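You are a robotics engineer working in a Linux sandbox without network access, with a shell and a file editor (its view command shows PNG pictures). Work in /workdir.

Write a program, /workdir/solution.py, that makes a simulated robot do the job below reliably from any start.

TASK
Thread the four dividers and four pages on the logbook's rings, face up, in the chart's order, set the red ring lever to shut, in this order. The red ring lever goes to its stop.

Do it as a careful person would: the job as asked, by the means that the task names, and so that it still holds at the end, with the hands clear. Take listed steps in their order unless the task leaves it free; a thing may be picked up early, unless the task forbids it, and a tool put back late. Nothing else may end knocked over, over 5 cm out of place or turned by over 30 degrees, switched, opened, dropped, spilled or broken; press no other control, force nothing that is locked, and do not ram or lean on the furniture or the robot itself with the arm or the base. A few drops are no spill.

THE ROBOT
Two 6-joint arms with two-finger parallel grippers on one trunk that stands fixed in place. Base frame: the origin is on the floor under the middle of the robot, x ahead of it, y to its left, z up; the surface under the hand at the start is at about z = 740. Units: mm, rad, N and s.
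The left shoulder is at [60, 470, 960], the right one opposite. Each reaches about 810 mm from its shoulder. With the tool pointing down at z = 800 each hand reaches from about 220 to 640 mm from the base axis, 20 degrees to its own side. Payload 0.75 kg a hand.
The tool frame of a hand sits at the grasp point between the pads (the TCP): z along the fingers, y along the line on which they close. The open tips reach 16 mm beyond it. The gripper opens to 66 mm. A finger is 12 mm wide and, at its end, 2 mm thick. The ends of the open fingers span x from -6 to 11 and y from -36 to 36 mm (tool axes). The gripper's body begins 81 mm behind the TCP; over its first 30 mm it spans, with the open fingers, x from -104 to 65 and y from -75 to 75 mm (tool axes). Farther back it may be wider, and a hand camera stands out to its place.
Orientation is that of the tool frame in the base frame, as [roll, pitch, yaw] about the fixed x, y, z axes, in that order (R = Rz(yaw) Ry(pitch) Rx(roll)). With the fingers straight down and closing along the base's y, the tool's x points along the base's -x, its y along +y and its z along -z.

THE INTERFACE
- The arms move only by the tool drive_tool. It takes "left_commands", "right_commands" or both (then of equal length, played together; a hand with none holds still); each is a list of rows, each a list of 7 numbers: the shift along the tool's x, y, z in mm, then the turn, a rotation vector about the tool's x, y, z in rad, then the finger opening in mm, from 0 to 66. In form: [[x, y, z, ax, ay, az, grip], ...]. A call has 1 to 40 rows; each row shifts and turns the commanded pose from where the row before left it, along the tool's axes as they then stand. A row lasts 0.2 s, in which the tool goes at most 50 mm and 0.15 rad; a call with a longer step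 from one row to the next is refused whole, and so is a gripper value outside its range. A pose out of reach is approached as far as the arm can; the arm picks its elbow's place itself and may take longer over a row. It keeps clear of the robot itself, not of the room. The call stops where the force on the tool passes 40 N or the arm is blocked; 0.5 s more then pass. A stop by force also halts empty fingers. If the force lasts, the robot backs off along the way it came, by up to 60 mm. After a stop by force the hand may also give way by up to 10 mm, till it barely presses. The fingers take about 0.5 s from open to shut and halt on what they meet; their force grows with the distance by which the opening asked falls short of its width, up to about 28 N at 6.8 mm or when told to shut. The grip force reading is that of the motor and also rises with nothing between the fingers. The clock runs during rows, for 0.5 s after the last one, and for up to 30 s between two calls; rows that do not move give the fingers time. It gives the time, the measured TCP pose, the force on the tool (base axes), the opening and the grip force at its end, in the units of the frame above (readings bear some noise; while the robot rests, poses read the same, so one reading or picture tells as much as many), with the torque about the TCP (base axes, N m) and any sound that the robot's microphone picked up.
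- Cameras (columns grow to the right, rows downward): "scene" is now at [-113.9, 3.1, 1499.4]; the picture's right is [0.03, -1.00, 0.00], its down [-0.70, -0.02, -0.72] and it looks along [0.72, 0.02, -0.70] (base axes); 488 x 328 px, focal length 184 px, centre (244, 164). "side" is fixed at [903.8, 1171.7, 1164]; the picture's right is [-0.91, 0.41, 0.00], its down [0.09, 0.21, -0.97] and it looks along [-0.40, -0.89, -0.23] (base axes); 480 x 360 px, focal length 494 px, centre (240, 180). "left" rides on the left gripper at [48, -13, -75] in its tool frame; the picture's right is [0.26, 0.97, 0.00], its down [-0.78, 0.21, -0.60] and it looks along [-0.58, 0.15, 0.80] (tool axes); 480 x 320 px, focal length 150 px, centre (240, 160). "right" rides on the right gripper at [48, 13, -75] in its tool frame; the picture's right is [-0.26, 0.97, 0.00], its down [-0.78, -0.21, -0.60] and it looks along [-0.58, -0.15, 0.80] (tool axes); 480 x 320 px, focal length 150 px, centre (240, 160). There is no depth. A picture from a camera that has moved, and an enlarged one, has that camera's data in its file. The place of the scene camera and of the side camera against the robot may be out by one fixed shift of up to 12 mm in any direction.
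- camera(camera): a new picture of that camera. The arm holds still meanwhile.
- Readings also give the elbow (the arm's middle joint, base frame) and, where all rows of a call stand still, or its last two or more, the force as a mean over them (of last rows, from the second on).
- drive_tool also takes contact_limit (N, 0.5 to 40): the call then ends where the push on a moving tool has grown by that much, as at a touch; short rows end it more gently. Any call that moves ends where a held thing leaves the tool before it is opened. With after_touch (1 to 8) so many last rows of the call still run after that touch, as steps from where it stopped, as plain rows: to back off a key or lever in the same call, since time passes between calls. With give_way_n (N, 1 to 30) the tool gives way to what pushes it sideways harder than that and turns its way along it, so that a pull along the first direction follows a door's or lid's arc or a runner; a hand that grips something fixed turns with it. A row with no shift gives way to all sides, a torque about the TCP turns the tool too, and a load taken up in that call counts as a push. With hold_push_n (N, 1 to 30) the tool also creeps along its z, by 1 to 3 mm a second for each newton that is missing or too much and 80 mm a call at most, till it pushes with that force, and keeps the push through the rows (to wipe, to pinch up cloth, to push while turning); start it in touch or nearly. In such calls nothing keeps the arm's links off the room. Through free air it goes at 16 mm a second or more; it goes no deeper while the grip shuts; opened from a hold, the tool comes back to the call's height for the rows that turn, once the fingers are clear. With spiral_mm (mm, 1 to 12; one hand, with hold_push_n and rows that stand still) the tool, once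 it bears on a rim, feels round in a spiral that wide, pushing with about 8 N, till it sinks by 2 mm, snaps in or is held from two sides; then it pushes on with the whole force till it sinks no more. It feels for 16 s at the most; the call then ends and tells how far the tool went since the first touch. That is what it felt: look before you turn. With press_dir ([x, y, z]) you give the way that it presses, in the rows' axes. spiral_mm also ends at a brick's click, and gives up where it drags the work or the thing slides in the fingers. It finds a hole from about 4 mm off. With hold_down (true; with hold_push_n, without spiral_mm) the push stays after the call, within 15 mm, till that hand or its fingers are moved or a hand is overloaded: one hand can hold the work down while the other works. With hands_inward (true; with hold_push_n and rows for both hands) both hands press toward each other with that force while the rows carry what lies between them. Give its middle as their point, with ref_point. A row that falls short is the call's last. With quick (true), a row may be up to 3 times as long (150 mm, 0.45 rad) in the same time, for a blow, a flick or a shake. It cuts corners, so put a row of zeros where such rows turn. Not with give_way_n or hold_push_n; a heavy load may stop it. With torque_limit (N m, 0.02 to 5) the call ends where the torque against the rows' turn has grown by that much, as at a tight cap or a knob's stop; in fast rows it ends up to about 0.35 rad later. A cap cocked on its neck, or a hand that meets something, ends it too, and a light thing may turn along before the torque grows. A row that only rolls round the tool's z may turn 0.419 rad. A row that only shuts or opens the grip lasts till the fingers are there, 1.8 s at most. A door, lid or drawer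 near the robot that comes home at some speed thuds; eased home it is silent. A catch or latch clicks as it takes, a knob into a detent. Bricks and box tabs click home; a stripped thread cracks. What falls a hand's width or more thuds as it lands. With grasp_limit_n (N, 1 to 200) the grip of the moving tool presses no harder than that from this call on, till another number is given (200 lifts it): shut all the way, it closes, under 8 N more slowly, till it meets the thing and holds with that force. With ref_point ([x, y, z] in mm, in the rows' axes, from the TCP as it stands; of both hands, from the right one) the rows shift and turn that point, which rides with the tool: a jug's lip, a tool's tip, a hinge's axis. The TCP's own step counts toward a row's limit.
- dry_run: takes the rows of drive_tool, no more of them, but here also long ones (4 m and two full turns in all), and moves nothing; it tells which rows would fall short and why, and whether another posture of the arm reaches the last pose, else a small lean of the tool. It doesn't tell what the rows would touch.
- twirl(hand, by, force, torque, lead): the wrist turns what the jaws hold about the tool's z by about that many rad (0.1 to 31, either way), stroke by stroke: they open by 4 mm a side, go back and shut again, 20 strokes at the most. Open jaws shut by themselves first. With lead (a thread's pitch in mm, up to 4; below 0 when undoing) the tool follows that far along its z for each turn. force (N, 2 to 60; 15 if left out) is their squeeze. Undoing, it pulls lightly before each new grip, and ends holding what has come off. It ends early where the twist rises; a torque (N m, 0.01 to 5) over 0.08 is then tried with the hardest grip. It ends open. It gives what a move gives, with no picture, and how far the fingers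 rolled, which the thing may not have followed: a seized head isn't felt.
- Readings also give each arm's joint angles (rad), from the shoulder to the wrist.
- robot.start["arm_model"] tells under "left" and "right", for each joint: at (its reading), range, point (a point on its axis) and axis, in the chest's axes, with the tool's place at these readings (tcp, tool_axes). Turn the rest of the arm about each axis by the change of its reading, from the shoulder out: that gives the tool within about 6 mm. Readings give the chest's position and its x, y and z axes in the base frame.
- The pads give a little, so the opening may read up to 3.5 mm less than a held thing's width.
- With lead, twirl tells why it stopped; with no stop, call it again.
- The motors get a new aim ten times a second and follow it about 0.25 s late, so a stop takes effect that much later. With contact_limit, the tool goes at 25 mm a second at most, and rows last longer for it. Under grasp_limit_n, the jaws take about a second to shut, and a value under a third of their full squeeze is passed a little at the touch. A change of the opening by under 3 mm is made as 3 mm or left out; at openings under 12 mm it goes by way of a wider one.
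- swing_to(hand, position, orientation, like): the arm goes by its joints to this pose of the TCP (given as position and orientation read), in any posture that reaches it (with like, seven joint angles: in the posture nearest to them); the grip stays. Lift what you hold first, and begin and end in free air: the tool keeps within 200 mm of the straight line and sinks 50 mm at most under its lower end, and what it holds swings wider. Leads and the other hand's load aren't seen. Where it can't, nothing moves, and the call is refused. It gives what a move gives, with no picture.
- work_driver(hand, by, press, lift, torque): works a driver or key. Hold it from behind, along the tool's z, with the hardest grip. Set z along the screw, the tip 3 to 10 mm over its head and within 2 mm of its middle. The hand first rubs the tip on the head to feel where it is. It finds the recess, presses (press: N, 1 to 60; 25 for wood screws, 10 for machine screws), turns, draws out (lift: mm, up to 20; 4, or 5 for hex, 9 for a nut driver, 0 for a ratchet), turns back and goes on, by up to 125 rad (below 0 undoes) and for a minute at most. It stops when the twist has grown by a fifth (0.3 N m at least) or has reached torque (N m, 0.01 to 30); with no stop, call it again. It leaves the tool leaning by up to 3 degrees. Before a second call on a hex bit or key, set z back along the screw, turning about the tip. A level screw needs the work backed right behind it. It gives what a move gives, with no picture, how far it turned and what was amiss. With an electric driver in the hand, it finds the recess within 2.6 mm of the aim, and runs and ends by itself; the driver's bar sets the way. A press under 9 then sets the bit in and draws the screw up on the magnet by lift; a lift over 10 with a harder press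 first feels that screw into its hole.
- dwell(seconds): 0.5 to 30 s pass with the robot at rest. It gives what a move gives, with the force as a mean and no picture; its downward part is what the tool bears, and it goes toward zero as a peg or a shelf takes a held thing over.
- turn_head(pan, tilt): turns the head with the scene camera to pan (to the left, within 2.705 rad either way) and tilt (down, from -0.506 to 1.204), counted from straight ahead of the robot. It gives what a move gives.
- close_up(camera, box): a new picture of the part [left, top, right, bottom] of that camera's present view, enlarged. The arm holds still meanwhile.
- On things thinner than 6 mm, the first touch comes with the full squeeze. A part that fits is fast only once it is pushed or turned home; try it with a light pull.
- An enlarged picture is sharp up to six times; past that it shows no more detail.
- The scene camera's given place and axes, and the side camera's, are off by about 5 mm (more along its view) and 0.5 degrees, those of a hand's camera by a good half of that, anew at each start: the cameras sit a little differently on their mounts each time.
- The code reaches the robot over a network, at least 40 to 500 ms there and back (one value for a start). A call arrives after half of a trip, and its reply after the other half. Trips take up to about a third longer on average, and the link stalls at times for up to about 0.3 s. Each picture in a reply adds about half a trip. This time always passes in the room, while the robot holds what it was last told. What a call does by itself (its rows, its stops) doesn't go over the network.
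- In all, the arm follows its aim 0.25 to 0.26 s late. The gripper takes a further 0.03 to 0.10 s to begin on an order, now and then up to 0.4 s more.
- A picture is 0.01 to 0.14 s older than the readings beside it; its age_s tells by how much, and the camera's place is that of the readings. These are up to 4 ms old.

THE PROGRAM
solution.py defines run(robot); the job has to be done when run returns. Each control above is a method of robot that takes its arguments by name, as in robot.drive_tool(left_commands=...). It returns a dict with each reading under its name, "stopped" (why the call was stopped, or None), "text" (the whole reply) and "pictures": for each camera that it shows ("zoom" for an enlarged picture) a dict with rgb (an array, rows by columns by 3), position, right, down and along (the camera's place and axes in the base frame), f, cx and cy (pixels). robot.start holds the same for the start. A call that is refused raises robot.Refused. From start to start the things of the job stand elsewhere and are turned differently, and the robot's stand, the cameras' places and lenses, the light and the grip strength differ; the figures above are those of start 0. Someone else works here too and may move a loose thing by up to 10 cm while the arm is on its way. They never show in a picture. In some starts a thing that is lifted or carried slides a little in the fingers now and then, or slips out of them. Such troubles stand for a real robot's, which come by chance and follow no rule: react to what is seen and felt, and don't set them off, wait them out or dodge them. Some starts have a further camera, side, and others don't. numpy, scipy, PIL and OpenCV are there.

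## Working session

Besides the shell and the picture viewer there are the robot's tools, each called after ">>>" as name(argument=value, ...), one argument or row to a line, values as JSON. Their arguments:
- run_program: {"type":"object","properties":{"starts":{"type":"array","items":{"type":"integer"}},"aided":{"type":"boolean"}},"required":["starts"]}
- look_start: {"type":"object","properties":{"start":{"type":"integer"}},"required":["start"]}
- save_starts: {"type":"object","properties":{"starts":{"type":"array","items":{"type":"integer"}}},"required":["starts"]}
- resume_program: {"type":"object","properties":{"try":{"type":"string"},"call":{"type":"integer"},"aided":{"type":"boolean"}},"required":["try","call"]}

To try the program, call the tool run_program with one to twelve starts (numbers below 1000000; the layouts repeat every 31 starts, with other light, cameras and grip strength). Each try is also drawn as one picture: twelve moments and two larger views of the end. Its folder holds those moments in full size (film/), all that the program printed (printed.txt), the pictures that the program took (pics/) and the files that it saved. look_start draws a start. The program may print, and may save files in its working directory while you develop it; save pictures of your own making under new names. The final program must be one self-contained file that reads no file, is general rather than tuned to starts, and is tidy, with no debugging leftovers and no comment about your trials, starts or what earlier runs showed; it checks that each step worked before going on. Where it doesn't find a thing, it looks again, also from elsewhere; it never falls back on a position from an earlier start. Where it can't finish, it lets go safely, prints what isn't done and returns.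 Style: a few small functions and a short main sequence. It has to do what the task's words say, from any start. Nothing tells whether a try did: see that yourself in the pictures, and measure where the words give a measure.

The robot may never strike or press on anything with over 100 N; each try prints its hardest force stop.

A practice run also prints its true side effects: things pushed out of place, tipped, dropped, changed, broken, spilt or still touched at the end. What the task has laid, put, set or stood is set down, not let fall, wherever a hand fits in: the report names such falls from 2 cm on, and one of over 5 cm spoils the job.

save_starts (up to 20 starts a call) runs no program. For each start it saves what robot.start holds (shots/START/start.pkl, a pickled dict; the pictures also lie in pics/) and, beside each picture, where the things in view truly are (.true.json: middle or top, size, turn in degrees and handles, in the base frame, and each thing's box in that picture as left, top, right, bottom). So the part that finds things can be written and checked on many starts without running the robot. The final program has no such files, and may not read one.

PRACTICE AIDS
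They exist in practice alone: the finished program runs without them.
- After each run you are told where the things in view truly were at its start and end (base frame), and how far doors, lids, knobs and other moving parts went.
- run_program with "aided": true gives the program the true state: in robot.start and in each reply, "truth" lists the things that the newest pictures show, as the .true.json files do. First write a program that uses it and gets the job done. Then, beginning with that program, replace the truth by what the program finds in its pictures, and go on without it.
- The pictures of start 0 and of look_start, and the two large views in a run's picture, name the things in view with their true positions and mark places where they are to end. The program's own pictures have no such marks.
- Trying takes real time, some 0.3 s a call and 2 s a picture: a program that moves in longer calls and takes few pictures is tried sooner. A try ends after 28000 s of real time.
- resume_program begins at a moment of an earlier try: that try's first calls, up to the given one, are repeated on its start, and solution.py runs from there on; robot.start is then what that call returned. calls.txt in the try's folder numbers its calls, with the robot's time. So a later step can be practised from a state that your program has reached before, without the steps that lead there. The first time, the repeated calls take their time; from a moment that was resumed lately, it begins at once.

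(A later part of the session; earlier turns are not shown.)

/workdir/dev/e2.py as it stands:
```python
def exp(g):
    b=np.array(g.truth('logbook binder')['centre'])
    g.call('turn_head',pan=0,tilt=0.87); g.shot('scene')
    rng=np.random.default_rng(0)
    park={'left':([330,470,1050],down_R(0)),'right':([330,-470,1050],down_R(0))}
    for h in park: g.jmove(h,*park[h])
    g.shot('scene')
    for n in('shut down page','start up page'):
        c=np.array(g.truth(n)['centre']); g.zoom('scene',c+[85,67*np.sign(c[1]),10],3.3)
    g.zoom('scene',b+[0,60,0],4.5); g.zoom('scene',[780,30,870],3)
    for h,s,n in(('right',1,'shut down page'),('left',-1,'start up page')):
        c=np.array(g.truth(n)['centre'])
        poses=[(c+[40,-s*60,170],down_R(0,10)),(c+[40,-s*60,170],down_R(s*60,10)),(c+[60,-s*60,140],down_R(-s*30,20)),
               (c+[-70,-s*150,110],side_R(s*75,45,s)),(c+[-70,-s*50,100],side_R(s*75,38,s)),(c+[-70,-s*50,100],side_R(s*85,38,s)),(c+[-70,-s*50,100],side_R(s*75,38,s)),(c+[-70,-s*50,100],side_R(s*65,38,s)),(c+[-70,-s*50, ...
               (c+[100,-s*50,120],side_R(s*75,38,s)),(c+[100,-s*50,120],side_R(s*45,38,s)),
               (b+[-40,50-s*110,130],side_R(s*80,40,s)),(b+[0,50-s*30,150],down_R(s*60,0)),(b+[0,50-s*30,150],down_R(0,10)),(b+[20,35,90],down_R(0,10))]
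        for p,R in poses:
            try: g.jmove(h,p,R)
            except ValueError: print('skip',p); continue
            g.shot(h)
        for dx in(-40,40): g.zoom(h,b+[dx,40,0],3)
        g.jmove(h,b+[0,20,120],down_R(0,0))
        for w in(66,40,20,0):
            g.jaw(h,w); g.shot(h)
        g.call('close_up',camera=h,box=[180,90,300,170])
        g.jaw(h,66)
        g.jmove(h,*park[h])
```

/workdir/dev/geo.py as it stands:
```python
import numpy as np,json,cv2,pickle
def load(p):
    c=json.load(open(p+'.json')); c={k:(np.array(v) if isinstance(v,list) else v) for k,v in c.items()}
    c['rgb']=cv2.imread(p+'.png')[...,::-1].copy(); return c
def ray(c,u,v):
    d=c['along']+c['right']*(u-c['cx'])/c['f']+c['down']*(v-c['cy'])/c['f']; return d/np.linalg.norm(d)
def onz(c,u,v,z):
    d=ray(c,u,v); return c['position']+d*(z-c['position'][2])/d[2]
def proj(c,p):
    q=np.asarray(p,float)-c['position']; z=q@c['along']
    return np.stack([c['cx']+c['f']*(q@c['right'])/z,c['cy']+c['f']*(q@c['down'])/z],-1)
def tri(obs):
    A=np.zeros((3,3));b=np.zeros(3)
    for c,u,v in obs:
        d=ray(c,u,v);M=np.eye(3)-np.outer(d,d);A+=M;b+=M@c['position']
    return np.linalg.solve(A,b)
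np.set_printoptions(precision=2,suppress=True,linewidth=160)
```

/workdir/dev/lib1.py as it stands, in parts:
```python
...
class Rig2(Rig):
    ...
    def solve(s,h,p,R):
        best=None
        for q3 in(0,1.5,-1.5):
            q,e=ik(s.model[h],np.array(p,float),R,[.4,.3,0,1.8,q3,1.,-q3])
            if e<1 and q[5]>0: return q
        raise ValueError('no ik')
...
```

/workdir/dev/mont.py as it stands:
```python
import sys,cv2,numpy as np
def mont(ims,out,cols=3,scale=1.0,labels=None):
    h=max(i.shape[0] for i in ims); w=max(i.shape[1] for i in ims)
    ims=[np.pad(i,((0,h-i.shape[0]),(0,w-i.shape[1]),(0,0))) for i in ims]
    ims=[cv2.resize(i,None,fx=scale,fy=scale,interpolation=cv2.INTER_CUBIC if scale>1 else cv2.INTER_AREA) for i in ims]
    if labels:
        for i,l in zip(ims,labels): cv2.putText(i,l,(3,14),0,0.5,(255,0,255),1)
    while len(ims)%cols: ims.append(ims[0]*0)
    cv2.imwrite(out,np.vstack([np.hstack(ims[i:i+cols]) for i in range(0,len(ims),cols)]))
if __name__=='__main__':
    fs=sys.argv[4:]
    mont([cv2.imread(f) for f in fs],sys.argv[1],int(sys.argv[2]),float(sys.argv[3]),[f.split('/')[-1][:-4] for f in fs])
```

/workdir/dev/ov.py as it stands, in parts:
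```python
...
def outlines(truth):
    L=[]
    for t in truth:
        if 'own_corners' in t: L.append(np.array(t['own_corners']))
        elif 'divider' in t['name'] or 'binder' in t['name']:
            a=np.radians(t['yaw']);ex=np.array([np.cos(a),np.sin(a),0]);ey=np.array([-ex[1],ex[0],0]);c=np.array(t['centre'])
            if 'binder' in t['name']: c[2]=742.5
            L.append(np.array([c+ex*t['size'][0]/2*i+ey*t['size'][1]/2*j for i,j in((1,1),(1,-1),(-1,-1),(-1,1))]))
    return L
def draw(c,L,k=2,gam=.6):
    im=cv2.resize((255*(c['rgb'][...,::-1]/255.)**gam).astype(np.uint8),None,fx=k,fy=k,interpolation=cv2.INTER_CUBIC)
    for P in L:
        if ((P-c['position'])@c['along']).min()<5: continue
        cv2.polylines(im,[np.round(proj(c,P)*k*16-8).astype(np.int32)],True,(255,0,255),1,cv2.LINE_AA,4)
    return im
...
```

```bash
cd /workdir; ls runs; cat runs/005*/printed.txt
```

```text
003_start0
004_start1
005_start0
005_start1
005_start3
3 left to [ 330.  470. 1050.] err [ 3.8  2.2 -3.3] [-0.89  0.92 -0.2 ] dq [-19.13  23.88 -10.63  15.22   3.1  -23.42] F [5.5, -0.5, 2.3] w 66.1 q [-0.02 -0.27  1.9   0.02  1.53 -0.02]
4 right to [ 330. -470. 1050.] err [ 2.5 -2.4 -4. ] [0.49 0.69 0.09] dq [-14.95  17.01  -2.05   8.39  -2.82 -16.98] F [4.0, 0.0, 1.2] w 66.1 q [-0.02 -0.28  1.91  0.01  1.52 -0.02]
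10 right to [ 370. -364.  932.] err [-3.3 -0.8 -0.7] [0.43 0.03 0.02] dq [ -3.44 -10.15  15.99   6.92  -7.15  -7.12] F [-5.0, -0.6, -1.2] w 66.1 q [0.29 0.08 1.92 0.06 1.3  0.27]
12 right to [ 370. -364.  932.] err [ 1.4  1.3 -0.5] [ 0.26  0.28 -0.44] dq [-2.1   8.07 -8.89  7.24  3.78  2.29] F [2.5, 1.5, 0.3] w 66.1 q [ 0.39  0.08  1.92 -0.1   1.28 -0.61]
14 right to [ 390. -364.  902.] err [-0.9  0.1  2.2] [ 0.46 -0.13  0.63] dq [ -1.42  -6.29   1.61   3.7    4.31 -14.24] F [-5.6, -0.8, 0.5] w 66.1 q [0.18 0.25 1.82 0.23 1.35 0.61]
16 right to [ 260. -454.  872.] err [-1.6  1.8 -1.3] [1.32 0.48 0.4 ] dq [ -5.02  21.65  -1.32   3.13  13.34 -13.4 ] F [4.2, -1.7, -3.2] w 66.1 q [-0.64 -0.05  2.63  0.83  1.12 -0.97]
18 right to [ 260. -354.  862.] err [1.5 0.  4.5] [ 0.65 -1.12  0.19] dq [ -9.59 -11.22  -0.98   0.5   17.56 -11.11] F [0.0, -1.0, 3.2] w 66.1 q [-0.23 -0.05  2.78  1.31  0.97 -1.09]
20 right to [ 260. -354.  862.] err [0.  0.4 2.3] [ 0.24 -0.54 -0.3 ] dq [ -2.42 -11.83   5.92   7.52   3.08  -4.56] F [-3.8, 0.5, 1.9] w 66.1 q [-0.22  0.01  2.7   1.16  1.03 -1.08]
22 right to [ 260. -354.  862.] err [0.2 1.7 0.2] [0.88 0.18 0.41] dq [-0.3  15.67 -4.97  4.02 14.41 -9.83] F [4.4, -1.6, -4.1] w 66.1 q [-0.22 -0.02  2.78  1.32  0.97 -1.09]
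24 right to [ 260. -354.  862.] err [1.1 1.6 0.6] [1.12 0.24 0.21] dq [-4.23 19.27 -6.52  4.17 19.63 -7.84] F [3.4, -1.8, -3.6] w 66.1 q [-0.2  -0.09  2.87  1.51  0.89 -1.1 ]
26 right to [ 260. -354.  862.] err [-0.6  1.7  2.1] [ 0.28 -0.49 -0.22] dq [  4.62 -11.68   7.71  13.11   2.04  -4.83] F [-3.3, 2.2, 1.9] w 66.1 q [-0.22 -0.05  2.79  1.32  0.95 -1.09]
28 right to [ 430. -354.  882.] err [-2.   1.9  2.2] [ 0.62 -0.34  0.07] dq [  0.79  -6.73   9.91  13.86   5.61 -12.65] F [-3.8, 0.7, 1.0] w 66.1 q [-0.11  0.26  2.18  1.21  1.   -0.71]
30 right to [ 430. -354.  882.] err [ 1.4  0.9 -4.8] [ 0.61  0.93 -0.01] dq [-1.73 22.39 -9.73 -3.14  8.97  9.61] F [5.2, -0.7, -3.2] w 66.1 q [ 0.02  0.12  2.43  1.78  0.6  -0.79]
32 right to [ 417. -168.  886.] err [ 2.3 -0.1  4.7] [ 0.2  -0.15 -0.18] dq [-2.86 -6.76 -7.51 -9.69  3.78 14.96] F [-5.2, -2.2, 0.6] w 66.1 q [ 0.43  0.31  2.03  1.33  0.71 -0.44]
34 right to [457. -88. 906.] err [ 1.6 -1.9  2.1] [ 0.27 -0.11  0.02] dq [-5.23 -6.38  4.73  2.01 -2.95 -5.81] F [-6.3, -6.3, -0.9] w 66.1 q [ 0.76  0.77  0.89  0.    1.48 -0.29]
36 right to [457. -88. 906.] err [0.2 1.3 2.6] [ 0.09 -0.09  0.42] dq [  1.72   7.82 -23.93  -0.25  14.4   -3.98] F [-9.6, -8.4, -0.6] w 66.1 q [0.73 0.94 0.57 0.12 1.76 0.73]
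skip [477. -73. 846.]
40 right to [457. -88. 876.] err [ -0.2  -1.8 -20.2] [-1.24  1.6   0.22] dq [ -3.42  45.   -15.61   3.65   5.79  -7.99] F [7.8, 7.9, -0.4] w 66.1 q [0.76 0.84 0.94 0.   1.4  0.76]
41 jaw right 66 66.1 0.1
43 jaw right 40 40.0 0.1
45 jaw right 20 20.0 0.0
47 jaw right 0 0.0 22.2
50 jaw right 66 65.8 0.0
51 right to [ 330. -470. 1050.] err [ 2.9  3.5 -3.8] [0.61 0.46 0.09] dq [ 5.05 15.57 -1.41 10.64 -6.19  2.88] F [4.9, 0.1, 1.4] w 65.8 q [ 0.   -0.28  1.91  0.01  1.52  0.  ]
52 left to [370. 312. 932.] err [-3.7  1.2  2.9] [-0.48 -0.09 -0.01] dq [ -2.51 -18.33  14.24   6.79  -0.37  -5.41] F [-4.1, 1.8, -1.1] w 66.1 q [0.43 0.13 1.84 0.08 1.32 0.4 ]
54 left to [370. 312. 932.] err [-1.1  0.7  2.2] [-0.82  0.21  0.42] dq [-8.27 -9.08  3.25 14.56  1.57 -6.81] F [-1.8, 2.2, 0.0] w 66.1 q [ 0.51  0.14  1.84 -0.08  1.32 -0.5 ]
56 left to [390. 312. 902.] err [-2.6 -1.7  3.5] [-0.9  -0.12 -0.49] dq [  0.31 -12.61   7.77  12.16   2.01 -14.38] F [-3.5, 1.8, 0.2] w 66.1 q [0.31 0.28 1.77 0.28 1.33 0.72]
58 left to [260. 402. 872.] err [ 1.9 -2.9  0.9] [-1.13  0.65 -0.41] dq [  8.84  19.16 -12.49   6.81  15.25   4.14] F [3.5, 0.9, -2.7] w 66.1 q [-0.39 -0.13  2.7   0.99  1.01 -0.87]
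60 left to [260. 302. 862.] err [ 2.  -2.4  6.4] [-1.06 -0.7   0.21] dq [  1.98 -17.93  -1.64   6.51  13.38   8.08] F [1.3, 0.7, 2.9] w 66.1 q [ 0.1  -0.06  2.79  1.61  0.84 -1.06]
62 left to [260. 302. 862.] err [-2.5 -2.2  3.2] [-0.83 -0.36  0.07] dq [  3.57 -11.98  11.44  16.62   9.56 -10.62] F [-4.1, -0.6, 1.7] w 66.1 q [ 0.06  0.01  2.72  1.4   0.93 -1.05]
64 left to [260. 302. 862.] err [ 0.5 -2.6  0.5] [-1.16  0.34 -0.12] dq [ -0.61  17.52  -4.06  13.09  20.58 -11.75] F [3.9, -0.1, -3.1] w 66.1 q [ 0.1  -0.03  2.79  1.61  0.85 -1.08]
66 left to [260. 302. 862.] err [ 1.2 -2.   1.2] [-0.9   0.02  0.02] dq [-0.69 10.17 -3.45  9.64 16.7  -6.13] F [4.7, 0.5, -2.3] w 66.1 q [ 0.19 -0.1   2.87  1.89  0.75 -1.12]
68 left to [260. 302. 862.] err [-3.1 -2.2  2.4] [-0.93 -0.07  0.22] dq [ 4.84 -8.35 12.87 20.38 11.86 -9.39] F [-4.2, -0.6, 1.7] w 66.1 q [ 0.1  -0.05  2.81  1.62  0.84 -1.08]
70 left to [430. 302. 882.] err [-2.2 -3.7  0. ] [-0.71 -0.01  0.1 ] dq [  7.27  -0.26  10.32  24.09   0.64 -14.72] F [-5.1, 0.0, 0.3] w 66.1 q [ 0.06  0.26  2.18  1.32  0.9  -0.68]
72 left to [430. 302. 882.] err [-0.1 -1.4 -5.7] [-0.85  1.01 -0.1 ] dq [-4.12 23.25 -4.48 -0.79 18.7   7.01] F [3.8, 0.0, -3.7] w 66.1 q [ 0.21  0.14  2.41  1.99  0.51 -0.84]
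74 left to [417.  52. 886.] err [1.9 5.3 3.8] [-0.37 -0.18  0.4 ] dq [-11.58 -14.2   13.9   11.71   3.52 -14.24] F [-4.7, 3.3, 0.8] w 66.1 q [ 0.67  0.46  1.78  1.3   0.56 -0.19]
skip [457. -28. 906.]
skip [457. -28. 906.]
skip [477. -73. 846.]
Traceback (most recent call last):
  File "solution.py", line 117, in run
    try: exp(g)
         ~~~^^^
  File "solution.py", line 140, in exp
    g.jmove(h,b+[0,20,120],down_R(0,0))
    ~~~~~~~^^^^^^^^^^^^^^^^^^^^^^^^^^^^
  File "solution.py", line 110, in jmove
    q0=ik(s.model[h],*s.cmd[h],s.q(h))[0];q1=s.solve(h,p,R)
                                             ~~~~~~~^^^^^^^
  File "solution.py", line 108, in solve
    raise ValueError('no ik')
ValueError: no ik
3 left to [ 330.  470. 1050.] err [ 3.6 -0.1 -6.8] [-0.9   1.03  0.21] dq [-10.91  25.14  -0.08  15.48  -6.94  -8.19] F [5.1, -0.1, 1.8] w 66.1 q [-0.01 -0.27  1.91  0.02  1.52 -0.01]
4 right to [ 330. -470. 1050.] err [ 5.1  1.5 -3. ] [0.61 0.17 0.09] dq [-2.18 19.38 -7.74 10.58 -8.57 -4.46] F [4.7, 0.9, 1.5] w 66.1 q [-0.   -0.27  1.91  0.01  1.51 -0.01]
10 right to [ 420. -314.  932.] err [ 0.1 -2.2  3.7] [ 0.37 -0.09 -0.1 ] dq [-7.63 -8.65 -0.3   4.49  5.69 -7.11] F [-5.2, -2.9, -0.2] w 66.1 q [0.37 0.28 1.63 0.07 1.39 0.35]
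12 right to [ 420. -314.  932.] err [0.9 0.6 1.2] [ 0.57  0.23 -0.41] dq [-5.12  1.67 -7.47 11.14  4.9  -2.28] F [2.0, 0.8, 1.3] w 66.1 q [ 0.45  0.28  1.64 -0.09  1.37 -0.56]
14 right to [ 440. -314.  902.] err [-1.3  2.9  3.6] [ 0.4  -0.23  0.63] dq [ 5.74 -7.72 -0.3   4.05  3.93 -6.35] F [-5.7, -1.2, 0.1] w 66.1 q [0.28 0.42 1.54 0.25 1.43 0.72]
16 right to [ 310. -404.  872.] err [ 0.5  4.1 -1.1] [0.99 0.57 0.18] dq [ 9.75 16.56 -3.53 14.64  7.31 -2.93] F [3.8, -1.2, -3.0] w 66.1 q [-0.31  0.    2.55  1.03  0.98 -0.83]
18 right to [ 310. -304.  862.] err [3.3 1.1 6.3] [ 0.73 -1.03  0.02] dq [ -2.6  -13.56  -5.57   2.67  11.74  -0.24] F [0.6, -1.1, 2.2] w 66.1 q [ 0.06  0.05  2.62  1.52  0.86 -0.99]
20 right to [ 310. -304.  862.] err [-1.5  2.8  3.4] [ 0.23 -0.71  0.21] dq [ 10.13 -15.38   7.13  10.29  -1.09  -5.16] F [-3.4, 0.3, 1.0] w 66.1 q [ 0.05  0.11  2.54  1.33  0.94 -0.97]
22 right to [ 310. -304.  862.] err [ 0.4  1.1 -0.8] [0.68 0.77 0.12] dq [-2.72 14.36 -7.35 -3.19 13.84  6.43] F [4.0, -1.0, -3.1] w 66.1 q [ 0.06  0.08  2.62  1.52  0.86 -0.98]
24 right to [ 310. -304.  862.] err [ 0.8  0.8 -0.9] [ 0.55  0.5  -0.07] dq [-2.66 12.27 -4.9   0.7  10.06  3.14] F [3.0, -0.4, -2.8] w 66.1 q [ 0.12  0.03  2.71  1.77  0.76 -1.04]
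26 right to [ 310. -304.  862.] err [-0.5  1.5  3.3] [ 0.28 -0.49  0.01] dq [  4.74 -13.05   4.04   5.95   1.93   0.01] F [-2.8, 1.4, 2.8] w 66.1 q [ 0.07  0.05  2.63  1.52  0.85 -0.99]
28 right to [ 480. -304.  882.] err [-1.6  2.5  4.2] [ 0.51 -0.31  0.01] dq [  3.98 -11.3    7.74  11.23   2.47  -4.08] F [-5.2, 0.2, 1.0] w 66.1 q [ 0.04  0.37  1.98  1.23  0.93 -0.57]
30 right to [ 480. -304.  882.] err [ 0.6  0.  -6.2] [ 0.57  1.13 -0.01] dq [ -5.44  21.04  -8.02 -10.88  12.02  16.89] F [5.5, -0.6, -3.2] w 66.1 q [ 0.17  0.25  2.23  1.81  0.5  -0.68]
32 right to [ 418. -133.  886.] err [ 0.6 -3.5  5.5] [ 0.41 -0.6  -0.4 ] dq [ -7.45 -18.24  12.68   9.9   -0.45 -11.73] F [-3.6, -1.7, 0.4] w 66.1 q [ 0.5   0.34  1.98  1.35  0.65 -0.4 ]
34 right to [458. -53. 906.] err [ 1.6 -0.6  3.5] [ 0.2  -0.22 -0.21] dq [-2.59 -1.4  -8.98 -0.37  5.12  0.99] F [1.7, 1.8, 1.3] w 66.1 q [ 0.81  0.94  0.57 -0.    1.63 -0.24]
skip [458. -53. 906.]
skip [478. -38. 846.]
38 right to [458. -53. 876.] err [ 1.6  0.4 -0.3] [0.03 0.   0.21] dq [ -1.66   9.47 -17.26   0.4    7.31  -5.26] F [3.5, 2.8, 1.8] w 66.1 q [0.81 0.95 0.66 0.   1.53 0.8 ]
39 jaw right 66 66.1 0.1
41 jaw right 40 40.0 0.0
43 jaw right 20 20.0 0.0
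45 jaw right 0 0.0 17.0
48 jaw right 66 66.1 0.1
49 right to [ 330. -470. 1050.] err [ 4.   0.4 -3.5] [0.84 0.29 0.09] dq [ -9.13  17.19  -3.88  14.55  -8.15 -11.56] F [6.0, -0.2, 1.6] w 66.1 q [-0.01 -0.28  1.91  0.01  1.51 -0.01]
50 left to [420. 362. 932.] err [-3.5  0.2  1.3] [-0.76  0.6  -0.24] dq [ -5.4   -7.36   7.56  13.85   7.37 -14.4 ] F [-5.0, 1.3, -0.5] w 66.1 q [0.26 0.23 1.71 0.06 1.38 0.24]
52 left to [420. 362. 932.] err [-0.2 -1.6 -4.2] [-0.69  1.01  0.59] dq [-5.24 14.33 -5.64 18.45  3.59 -2.25] F [3.6, -1.0, 0.3] w 66.1 q [ 0.35  0.23  1.73 -0.1   1.33 -0.66]
54 left to [440. 362. 902.] err [-2.8 -1.7  0.6] [-0.54  0.02 -0.23] dq [ 1.37 -7.98 12.05  8.51 -3.77 -7.46] F [-6.3, 0.7, -0.7] w 66.1 q [0.17 0.39 1.61 0.23 1.42 0.62]
56 left to [310. 452. 872.] err [ 0.8 -3.1 -1.7] [-1.39  0.93 -0.11] dq [ 5.35 23.69 -7.79  9.19 13.39  2.51] F [4.4, 3.1, -2.7] w 66.1 q [-0.5   0.06  2.48  0.9   1.09 -0.87]
58 left to [310. 352. 862.] err [ 3.8 -1.3  5.3] [-0.79 -0.8  -0.13] dq [-0.39 -6.03 -9.84  4.43 16.04  0.42] F [1.6, 0.9, 3.2] w 66.1 q [-0.16  0.07  2.61  1.33  0.96 -1.  ]
60 left to [310. 352. 862.] err [-1.7 -2.5  2. ] [-0.79 -0.18  0.02] dq [  2.05  -3.82   8.08  14.09   8.48 -10.68] F [-3.5, -1.9, 2.5] w 66.1 q [-0.16  0.13  2.53  1.17  1.04 -1.  ]
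62 left to [310. 352. 862.] err [-0.3 -2.7 -1.7] [-1.12  0.65 -0.06] dq [  2.19  21.54  -2.55  14.41  13.83 -10.11] F [3.3, 1.5, -4.0] w 66.1 q [-0.16  0.09  2.61  1.34  0.96 -1.01]
64 left to [310. 352. 862.] err [ 0.  -2.6 -1.4] [-1.36  0.89 -0.2 ] dq [-1.06 24.81 -6.79  4.73 21.52 -0.67] F [3.4, 0.6, -4.3] w 66.1 q [-0.13  0.04  2.7   1.53  0.87 -1.03]
66 left to [310. 352. 862.] err [-2.3 -3.   1.9] [-0.65  0.    0.1 ] dq [ 6.08 -6.77  9.72 13.9   6.29 -3.29] F [-3.8, -0.3, 2.3] w 66.1 q [-0.16  0.07  2.63  1.34  0.95 -1.01]
68 left to [480. 352. 882.] err [-2.8  0.2  0.9] [-0.99  0.15  0.28] dq [ -6.31  -3.27  13.56  17.63   9.54 -12.68] F [-5.5, -0.4, 0.8] w 66.1 q [-0.1   0.38  1.98  1.17  1.02 -0.61]
70 left to [480. 352. 882.] err [-0.5 -2.  -8.3] [-0.93  1.34 -0.11] dq [-0.86 27.98 -6.04  3.9  14.7   5.04] F [5.7, 1.3, -3.2] w 66.1 q [ 0.02  0.24  2.25  1.69  0.6  -0.67]
72 left to [418.  87. 886.] err [-2.7  1.3  0.5] [-0.69  0.29  0.18] dq [ -1.98  -6.53  16.8   31.6    4.26 -25.71] F [-4.4, 3.8, 0.5] w 66.1 q [ 0.61  0.41  1.87  1.36  0.6  -0.3 ]
skip [458.   7. 906.]
skip [458.   7. 906.]
skip [478. -38. 846.]
Traceback (most recent call last):
  File "solution.py", line 117, in run
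    try: exp(g)
         ~~~^^^
  File "solution.py", line 140, in exp
    g.jmove(h,b+[0,20,120],down_R(0,0))
    ~~~~~~~^^^^^^^^^^^^^^^^^^^^^^^^^^^^
  File "solution.py", line 110, in jmove
    q0=ik(s.model[h],*s.cmd[h],s.q(h))[0];q1=s.solve(h,p,R)
                                             ~~~~~~~^^^^^^^
  File "solution.py", line 108, in solve
    raise ValueError('no ik')
ValueError: no ik
3 left to [ 330.  470. 1050.] err [ 2.  -2.6 -4.5] [-0.89  1.03 -0.08] dq [-1.78 19.42 -2.5  15.49  1.17 -4.21] F [4.5, -0.7, 2.5] w 66.0 q [-0.   -0.27  1.91  0.02  1.52 -0.  ]
4 right to [ 330. -470. 1050.] err [ 2.8 -2.8 -4.7] [0.49 0.63 0.03] dq [-16.41  17.51  -0.18   8.4   -6.18 -17.47] F [4.8, 1.1, 1.5] w 66.0 q [-0.02 -0.28  1.91  0.01  1.52 -0.02]
10 right to [ 420. -314.  932.] err [-1.9 -5.4  6.1] [ 0.32 -0.2  -0.15] dq [-12.29 -21.78  10.52   2.2    6.65 -10.21] F [-4.7, -3.1, 0.1] w 66.0 q [0.36 0.27 1.64 0.07 1.39 0.35]
12 right to [ 420. -314.  932.] err [ 1.1 -0.3  3. ] [ 0.47 -0.17 -0.62] dq [-5.33 -4.17 -5.4   6.96  3.63  2.92] F [1.8, 0.2, 1.8] w 66.0 q [ 0.45  0.27  1.64 -0.09  1.37 -0.56]
14 right to [ 440. -314.  902.] err [0.  1.2 3.5] [ 0.41 -0.43  0.6 ] dq [ 1.61 -7.54 -0.94  2.54  1.77 -9.95] F [-3.4, -0.5, 1.2] w 66.0 q [0.27 0.42 1.54 0.25 1.42 0.71]
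16 right to [ 310. -404.  872.] err [ 0.6  4.2 -2.4] [1.13 0.65 0.12] dq [ 9.09 23.15 -3.01 19.3   5.86 -8.88] F [4.5, -2.2, -2.9] w 66.0 q [-0.31  0.01  2.55  1.04  0.98 -0.83]
18 right to [ 310. -304.  862.] err [2.6 0.8 4.5] [ 0.49 -0.84 -0.1 ] dq [ -0.91 -10.3   -3.08   5.95   6.28  -2.85] F [-0.3, -0.3, 2.2] w 66.0 q [ 0.07  0.06  2.62  1.52  0.85 -0.99]
20 right to [ 310. -304.  862.] err [-0.9  1.1  3.4] [ 0.46 -0.67 -0.13] dq [  1.15 -13.63   8.72  12.46   3.2  -10.05] F [-3.1, 0.7, 1.1] w 66.0 q [ 0.04  0.11  2.54  1.33  0.94 -0.97]
22 right to [ 310. -304.  862.] err [ 0.4  1.3 -0.9] [0.66 0.48 0.07] dq [-1.19 13.86 -4.64  4.96 11.82 -2.98] F [3.8, -0.6, -3.8] w 66.0 q [ 0.06  0.08  2.62  1.52  0.86 -0.99]
24 right to [ 310. -304.  862.] err [ 0.5  1.3 -0.8] [ 0.38  0.39 -0.13] dq [ 2.75  8.95 -3.2   6.28  4.6   1.74] F [4.3, -1.6, -3.3] w 66.0 q [ 0.13  0.02  2.71  1.78  0.75 -1.04]
26 right to [ 310. -304.  862.] err [-1.   1.7  4.3] [ 0.14 -0.57  0.07] dq [  7.13 -20.05   5.06   1.76  -0.78   6.51] F [-3.9, 0.4, 2.4] w 66.0 q [ 0.07  0.05  2.63  1.52  0.84 -0.98]
28 right to [ 480. -304.  882.] err [0.5 1.2 3.6] [ 0.2  -0.35 -0.1 ] dq [ 2.27 -7.7   0.55  4.42 -0.24  1.29] F [-4.5, 0.8, 1.9] w 66.0 q [ 0.04  0.37  1.97  1.23  0.93 -0.56]
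30 right to [ 480. -304.  882.] err [ 1.3  1.1 -7.7] [0.49 1.05 0.22] dq [ -3.35  27.82 -11.56  -5.5   12.99   7.91] F [4.7, 0.2, -3.1] w 66.0 q [ 0.17  0.26  2.23  1.82  0.5  -0.69]
32 right to [ 470. -124.  886.] err [ 1.9 -1.5  4.3] [ 0.19 -0.56 -0.4 ] dq [-3.14 -9.93  3.06  3.15 -4.89 -2.6 ] F [-5.3, -2.7, 0.7] w 66.0 q [ 0.47  0.48  1.74  1.22  0.71 -0.25]
skip [510. -44. 906.]
skip [510. -44. 906.]
skip [530. -29. 846.]
Traceback (most recent call last):
  File "solution.py", line 117, in run
    try: exp(g)
         ~~~^^^
  File "solution.py", line 140, in exp
    g.jmove(h,b+[0,20,120],down_R(0,0))
    ~~~~~~~^^^^^^^^^^^^^^^^^^^^^^^^^^^^
  File "solution.py", line 110, in jmove
    q0=ik(s.model[h],*s.cmd[h],s.q(h))[0];q1=s.solve(h,p,R)
                                             ~~~~~~~^^^^^^^
  File "solution.py", line 108, in solve
    raise ValueError('no ik')
ValueError: no ik
```

```bash
cd /workdir; python3 dev/ov.py runs/005_start0 3 1.3 6 7 8 9 38 39 42 48 49
```

```text
(no output)
```

View /tmp/a.png

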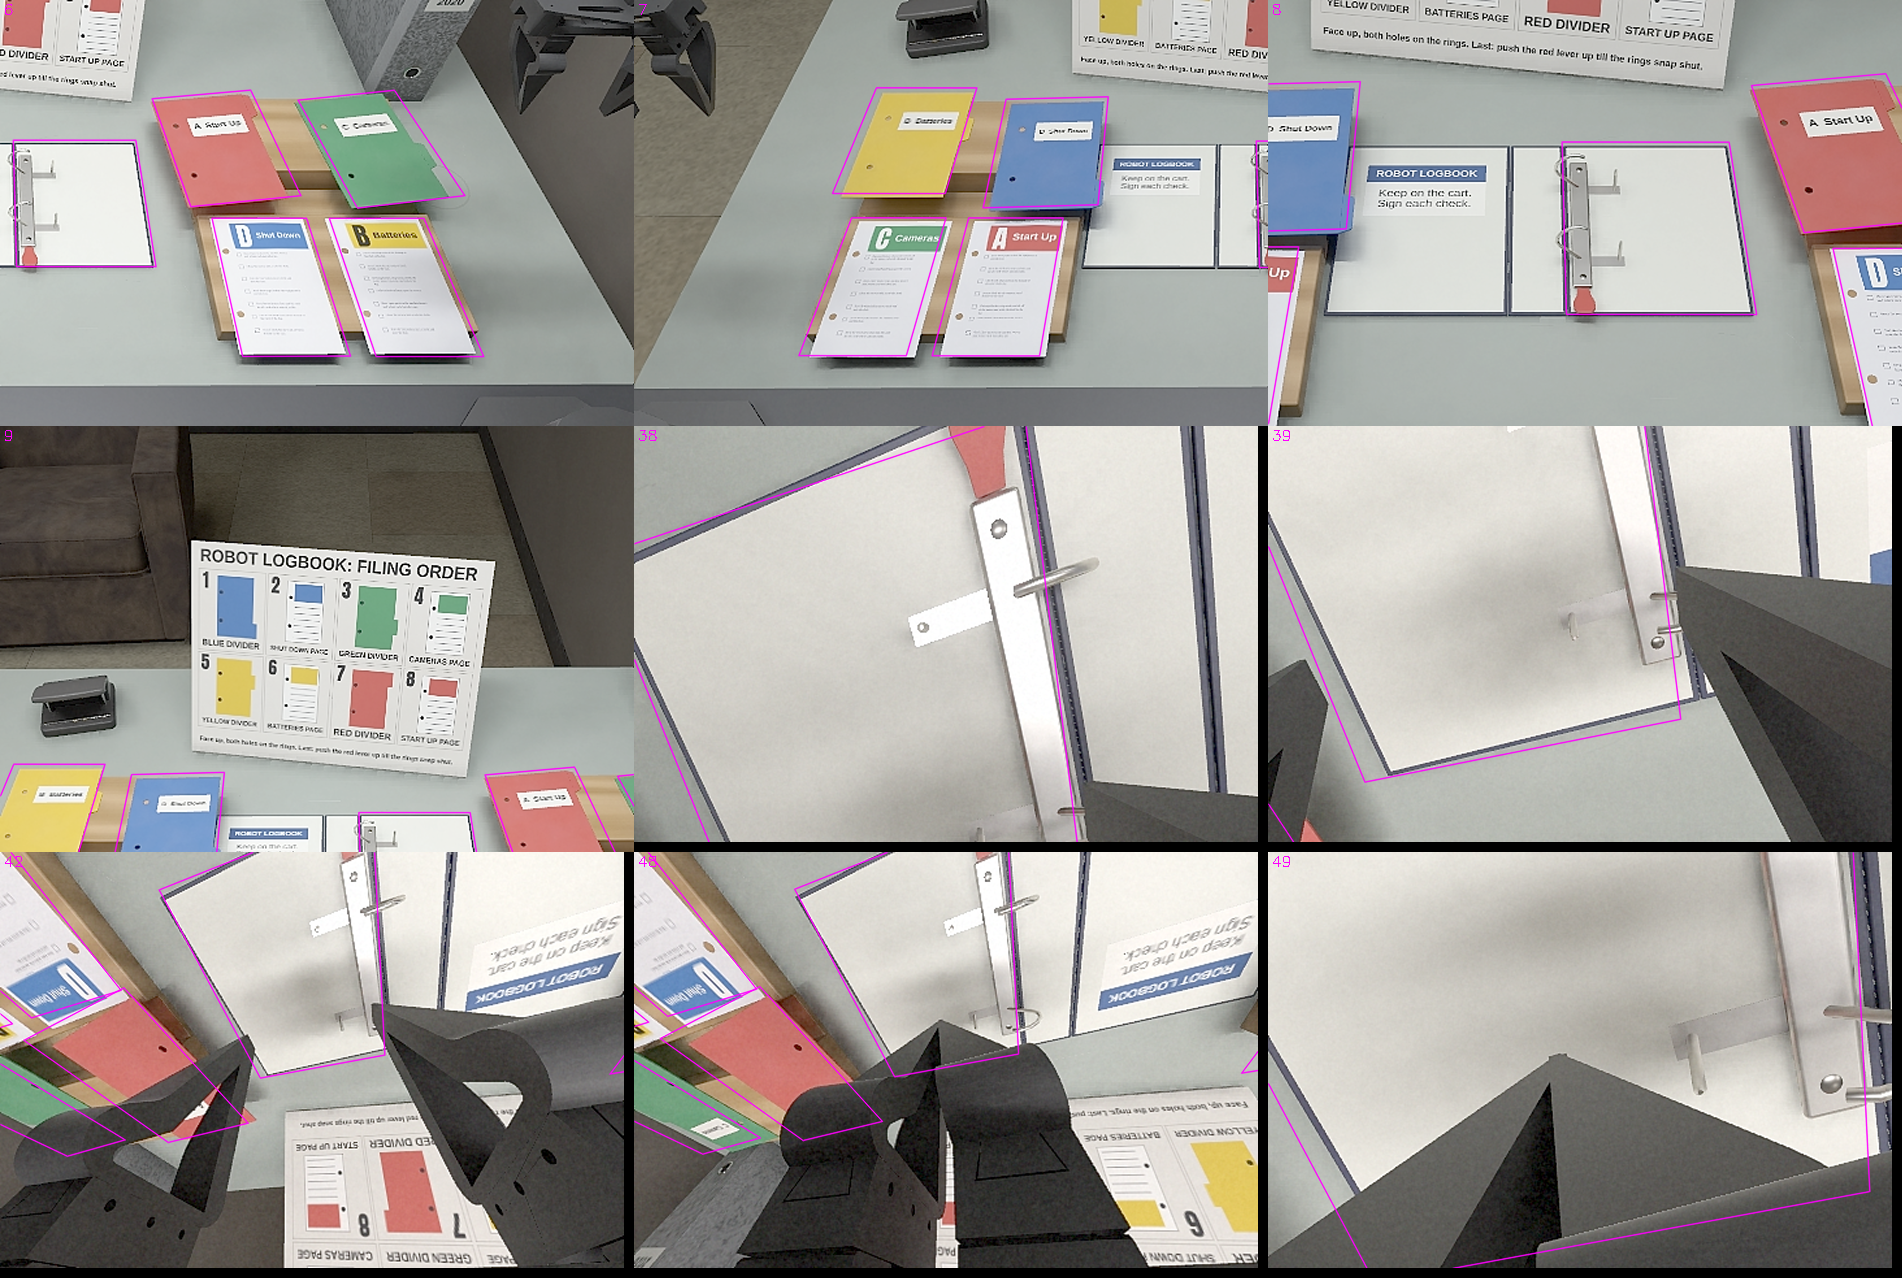

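```bash
cd /workdir; cat > dev/vis0.py <<'E'
import numpy as np, cv2
from scipy.spatial.transform import Rotation as Rot
def rotv(v): return Rot.from_rotvec(v).as_matrix()
def logr(R): return Rot.from_matrix(R).as_rotvec()
def frame(p=(0,0,0),R=np.eye(3)):
    T=np.eye(4);T[:3,:3]=R;T[:3,3]=p;return T
def step(x): return frame(x[:3],rotv(x[3:6]))
def flat(x,y,z,yaw): return frame((x,y,z),rotv([0,0,yaw]))
def put(T,P): return np.asarray(P,float)@T[:3,:3].T+T[:3,3]
inv=np.linalg.inv
TINT=dict(white=(0,.3,.7),red=(1,-1,0),yellow=(0,1,-1),green=(-1,1,0),blue=(-1,0,1))
class View:
    def __init__(s,pic):
        s.rgb=pic['rgb'].astype(np.float32); s.f=pic['f']; s.c=np.array([pic['cx'],pic['cy']])
        s.T=frame(pic['position'],Rot.from_matrix(np.column_stack([pic['right'],pic['down'],pic['along']])).as_matrix())
        s.size=np.array(s.rgb.shape[1::-1]); s.free=np.ones(s.rgb.shape[:2],np.float32)
        s.soft=cv2.GaussianBlur(s.rgb,(0,0),.7)
    def px(s,P,T=None):
        Q=put(inv(s.T if T is None else T),P); return s.c+s.f*Q[...,:2]/np.maximum(Q[...,2:],1)
    def at(s,im,U):
        U=(np.clip(U,-99,9999)-.5).astype(np.float32)
        return cv2.remap(im,U[...,0],U[...,1],cv2.INTER_LINEAR)
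    def ray(s,u): return np.append((np.asarray(u)-s.c)/s.f,1)@s.T[:3,:3].T
    def onz(s,u,z):
        d=s.ray(u); return s.T[:3,3]+d*(z-s.T[2,3])/d[2]
def rect(x0,x1,y0,y1,tint,z=0,gap=5,sides='0123'):
    "rows: point, tangent (anticlockwise), tint"
    C=np.array([[x0,y0,z],[x1,y0,z],[x1,y1,z],[x0,y1,z]],float); rows=[]
    for i in map(int,sides):
        a,b=C[i],C[(i+1)%4]; L=np.linalg.norm(b-a); n=max(2,int(L/gap)) if gap>0 else -gap
        rows+=[np.r_[a+(b-a)*(k+.5)/n,(b-a)/L,TINT[tint]] for k in range(n)]
    return np.array(rows)
def moved(T,E): return np.c_[put(T,E[:,:3]),E[:,3:6]@T[:3,:3].T,E[:,6:]]
def match(v,T,E,reach,least=5):
    U=v.px(E[:,:3],T); t=v.px(E[:,:3]+E[:,3:6],T)-U; t/=np.linalg.norm(t,axis=1,keepdims=True)+1e-9
    n=np.c_[-t[:,1],t[:,0]]
    s=np.arange(-reach-2,reach+2.01,.5)
    G=U[:,None]+s[None,:,None]*n[:,None]
    prof=sum((v.at(v.soft,G+k*t[:,None])*E[:,None,6:]).sum(2) for k in(-1,0,1))/3
    ok=v.at(v.free,G)>.99
    drop=(prof[:,:-2]-prof[:,2:])*(ok[:,:-2]&ok[:,2:]); s=s[1:-1]
    peak=(drop[:,1:-1]>=drop[:,:-2])&(drop[:,1:-1]>drop[:,2:])&ok[:,:-4]&ok[:,4:]
    sc=drop[:,1:-1]*peak*np.exp(-.5*(s[1:-1]/(reach+1))**2)
    k=sc.argmax(1)+1; i=np.arange(len(E)); a,b,c=drop[i,k-1],drop[i,k],drop[i,k+1]
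    off=s[k]+.25*(a-c)/np.minimum(a-2*b+c,-1e-6)
    seen=ok[:,len(s)//2+1]
    good=(b>least)&(sc.max(1)>0)&seen
    return good,U+off[:,None]*n,n,seen
def fit(model,x,sigma,reaches=(12,8,5,3,2,2),x0=None):
    "model(x)-> list of (view,T,E)"
    x=np.array(x,float); sigma=np.array(sigma,float); x0=x.copy() if x0 is None else x0
    for reach in reaches:
        M=[match(v,T,E,reach) for v,T,E in model(x)]
        def res(x): return np.concatenate([((v.px(E[g,:3],T)-U[g])*n[g]).sum(1) for (v,T,E),(g,U,n,_) in zip(model(x),M)])
        r=res(x); J=np.column_stack([(res(x+d*1e-3)-r)/1e-3 for d in np.diag(sigma)]); d=np.zeros(len(x))
        for sc in np.geomspace(reach,max(.5,reach/4),6):
            w=1/(1+((r+J@d)/sc)**2)**2/(.5+reach/4)**2
            H=J.T@(J*w[:,None])+np.eye(len(x))
            d=-np.linalg.solve(H,J.T@(w*r)+(x-x0)/sigma)
        x=x+d*sigma
    r=res(x); n=sum(m[3].sum() for m in M)
    return x,dict(inl=int((abs(r)<1).sum()),seen=int(n),rms=float(np.sqrt(np.mean(r[abs(r)<1]**2))),sd=np.sqrt(np.diag(inv(H)))*sigma,H=H/np.outer(sigma,sigma))
def show(v,T,E,k=2):
    im=cv2.resize((255*(v.rgb[...,::-1]/255.)**.7).astype(np.uint8),None,fx=k,fy=k,interpolation=cv2.INTER_CUBIC)
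    im[cv2.resize(v.free,im.shape[1::-1])<.5,0]=90
    g,U,n,seen=match(v,T,E,2)
    for u,a,w in zip(v.px(E[:,:3],T),g,U):
        if abs(u).max()<2000: cv2.circle(im,tuple(int(t) for t in np.round(u*k*16-8)),20,(0,255,0) if a and np.linalg.norm(u-w)<1 else (255,0,255),-1,cv2.LINE_AA,4)
    return im
def ortho(v,T,F,x0,x1,y0,y1,res):
    X,Y=np.meshgrid(np.arange(x1,x0,-res),np.arange(y1,y0,-res),indexing='ij')
    return v.at(v.rgb,v.px(put(F,np.stack([X,Y,X*0],-1)),T))
E
cat > /tmp/t.py <<'E'
import sys,pickle; sys.path.insert(0,'dev')
from vis0 import *
from mont import mont
np.set_printoptions(precision=2,suppress=True,linewidth=170)
COL={'shut down page':'blue','cameras page':'green','batteries page':'yellow','start up page':'red'}
def poses(truth):
    P={}
    for t in truth:
        n=t['name']
        if n in COL: c=t['own_corners'][0]; P[COL[n],'page']=[c[0]+85.5,c[1]-10,761.6,0]
        elif 'divider' in n:
            a=np.radians(t['yaw']+90); P[n.split()[0],'divider']=[*(np.array(t['centre'][:2])+44*np.array([-np.sin(a),np.cos(a)])),787,a]
        elif 'binder' in n:
            a=np.radians(t['yaw']+90); P['','binder']=[*(np.array(t['centre'][:2])+32*np.array([-np.sin(a),np.cos(a)])),742.6,a]
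    return P
def edges(k,d):
    if k[1]=='page': return np.r_[rect(-85.5,85.5,-98,10,'white',gap=-20),rect(d[0],d[1],d[2],d[3],k[0],gap=-8)]
    if k[1]=='divider': return rect(-85.5,85.5,d[4],20,k[0],gap=-20)
    return np.r_[rect(-d[5],d[5],d[6],43,'white',gap=-25),rect(-d[5],d[5],d[7],d[8],'white',gap=-15),rect(-d[5],d[5],d[9],d[10],'white',gap=-20)]
d0=[48,81,-94,-10,-98,92,-107,49,93,99,249]
if __name__=='__main__':
  for run in('005_start0','005_start1','005_start3'):
    log=pickle.load(open(f'runs/{run}/log.pkl','rb'))
    V=[View(log[i][2]['pictures']['zoom']) for i in(5,6,7)]; P=poses(log[7][3]['truth']); K=list(P)
    def model(x):
        E=np.concatenate([moved(flat(*P[k])@flat(*x[17+3*i:19+3*i],0,x[19+3*i]),edges(k,x[6:17])) for i,k in enumerate(K)])
        return [(v,v.T@step(x),E) for v in V]
    x,info=fit(model,np.r_[np.zeros(6),d0,np.zeros(27)],[8]*3+[.01]*3+[3]*11+[1,1,.02]*9,(8,5,3,2,2))
    print(x[:3],np.degrees(x[3:6]),x[6:17],x[17:].reshape(-1,3).T,info['inl'],info['seen'],info['rms'],sep='\n')
    if run=='005_start0':
        M=model(x); ims=[show(*m) for m in M]
        i=K.index(('','binder'));F=flat(*P[K[i]])@flat(*x[17+3*i:19+3*i],0,x[19+3*i])
        ims.append(ortho(*M[2][:2],F,-120,110,-120,260,.4)[...,::-1].astype(np.uint8))
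        mont(ims,'/tmp/a.png',2,.9)
E
cp /tmp/t.py dev/dims.py; time python3 /tmp/t.py
```

```text
[ -2.04  -0.31 -15.25]
[0.2  0.04 0.27]
[  43.63   79.43  -94.01  -10.97  -97.96   91.96 -107.32   48.97   92.33   98.99  246.72]
[[-0.49  0.74 -0.43  0.13 -0.17  0.41 -0.54  0.01  0.61]
 [-0.9   0.03  0.87 -0.03 -0.72  0.09  0.36 -0.06  0.49]
 [-0.01 -0.   -0.01 -0.   -0.   -0.   -0.01  0.   -0.01]]
1451
1492
0.21186846122142436
[ -3.89   1.13 -13.46]
[-0.06  0.05 -0.12]
[  44.12   79.75  -93.99  -11.04  -97.91   92.14 -107.23   49.17   92.46   99.12  247.03]
[[-0.85  0.89 -0.63 -0.02  0.31  0.19 -0.58  0.01  0.73]
 [-0.78 -0.05  0.82  0.03 -0.92 -0.05  0.31  0.04  0.6 ]
 [ 0.   -0.    0.   -0.   -0.   -0.   -0.    0.    0.  ]]
1126
1155
0.23002035615537236
[ 0.13 -4.83 -1.88]
[ 0.14  0.01 -0.2 ]
[  44.23   79.19  -93.73  -11.27  -97.69   92.04 -107.35   48.89   92.42   98.88  246.9 ]
[[-0.4   0.4  -0.26  0.58 -0.53 -0.01 -0.49  0.23  0.37]
 [-0.7  -0.04  1.28 -0.15 -1.01 -0.01  0.58 -0.18  0.22]
 [ 0.    0.   -0.   -0.   -0.   -0.   -0.   -0.    0.  ]]
1183
1211
0.2554135785551859
real	0m9.995s
user	0m11.441s
sys	0m0.162s
```

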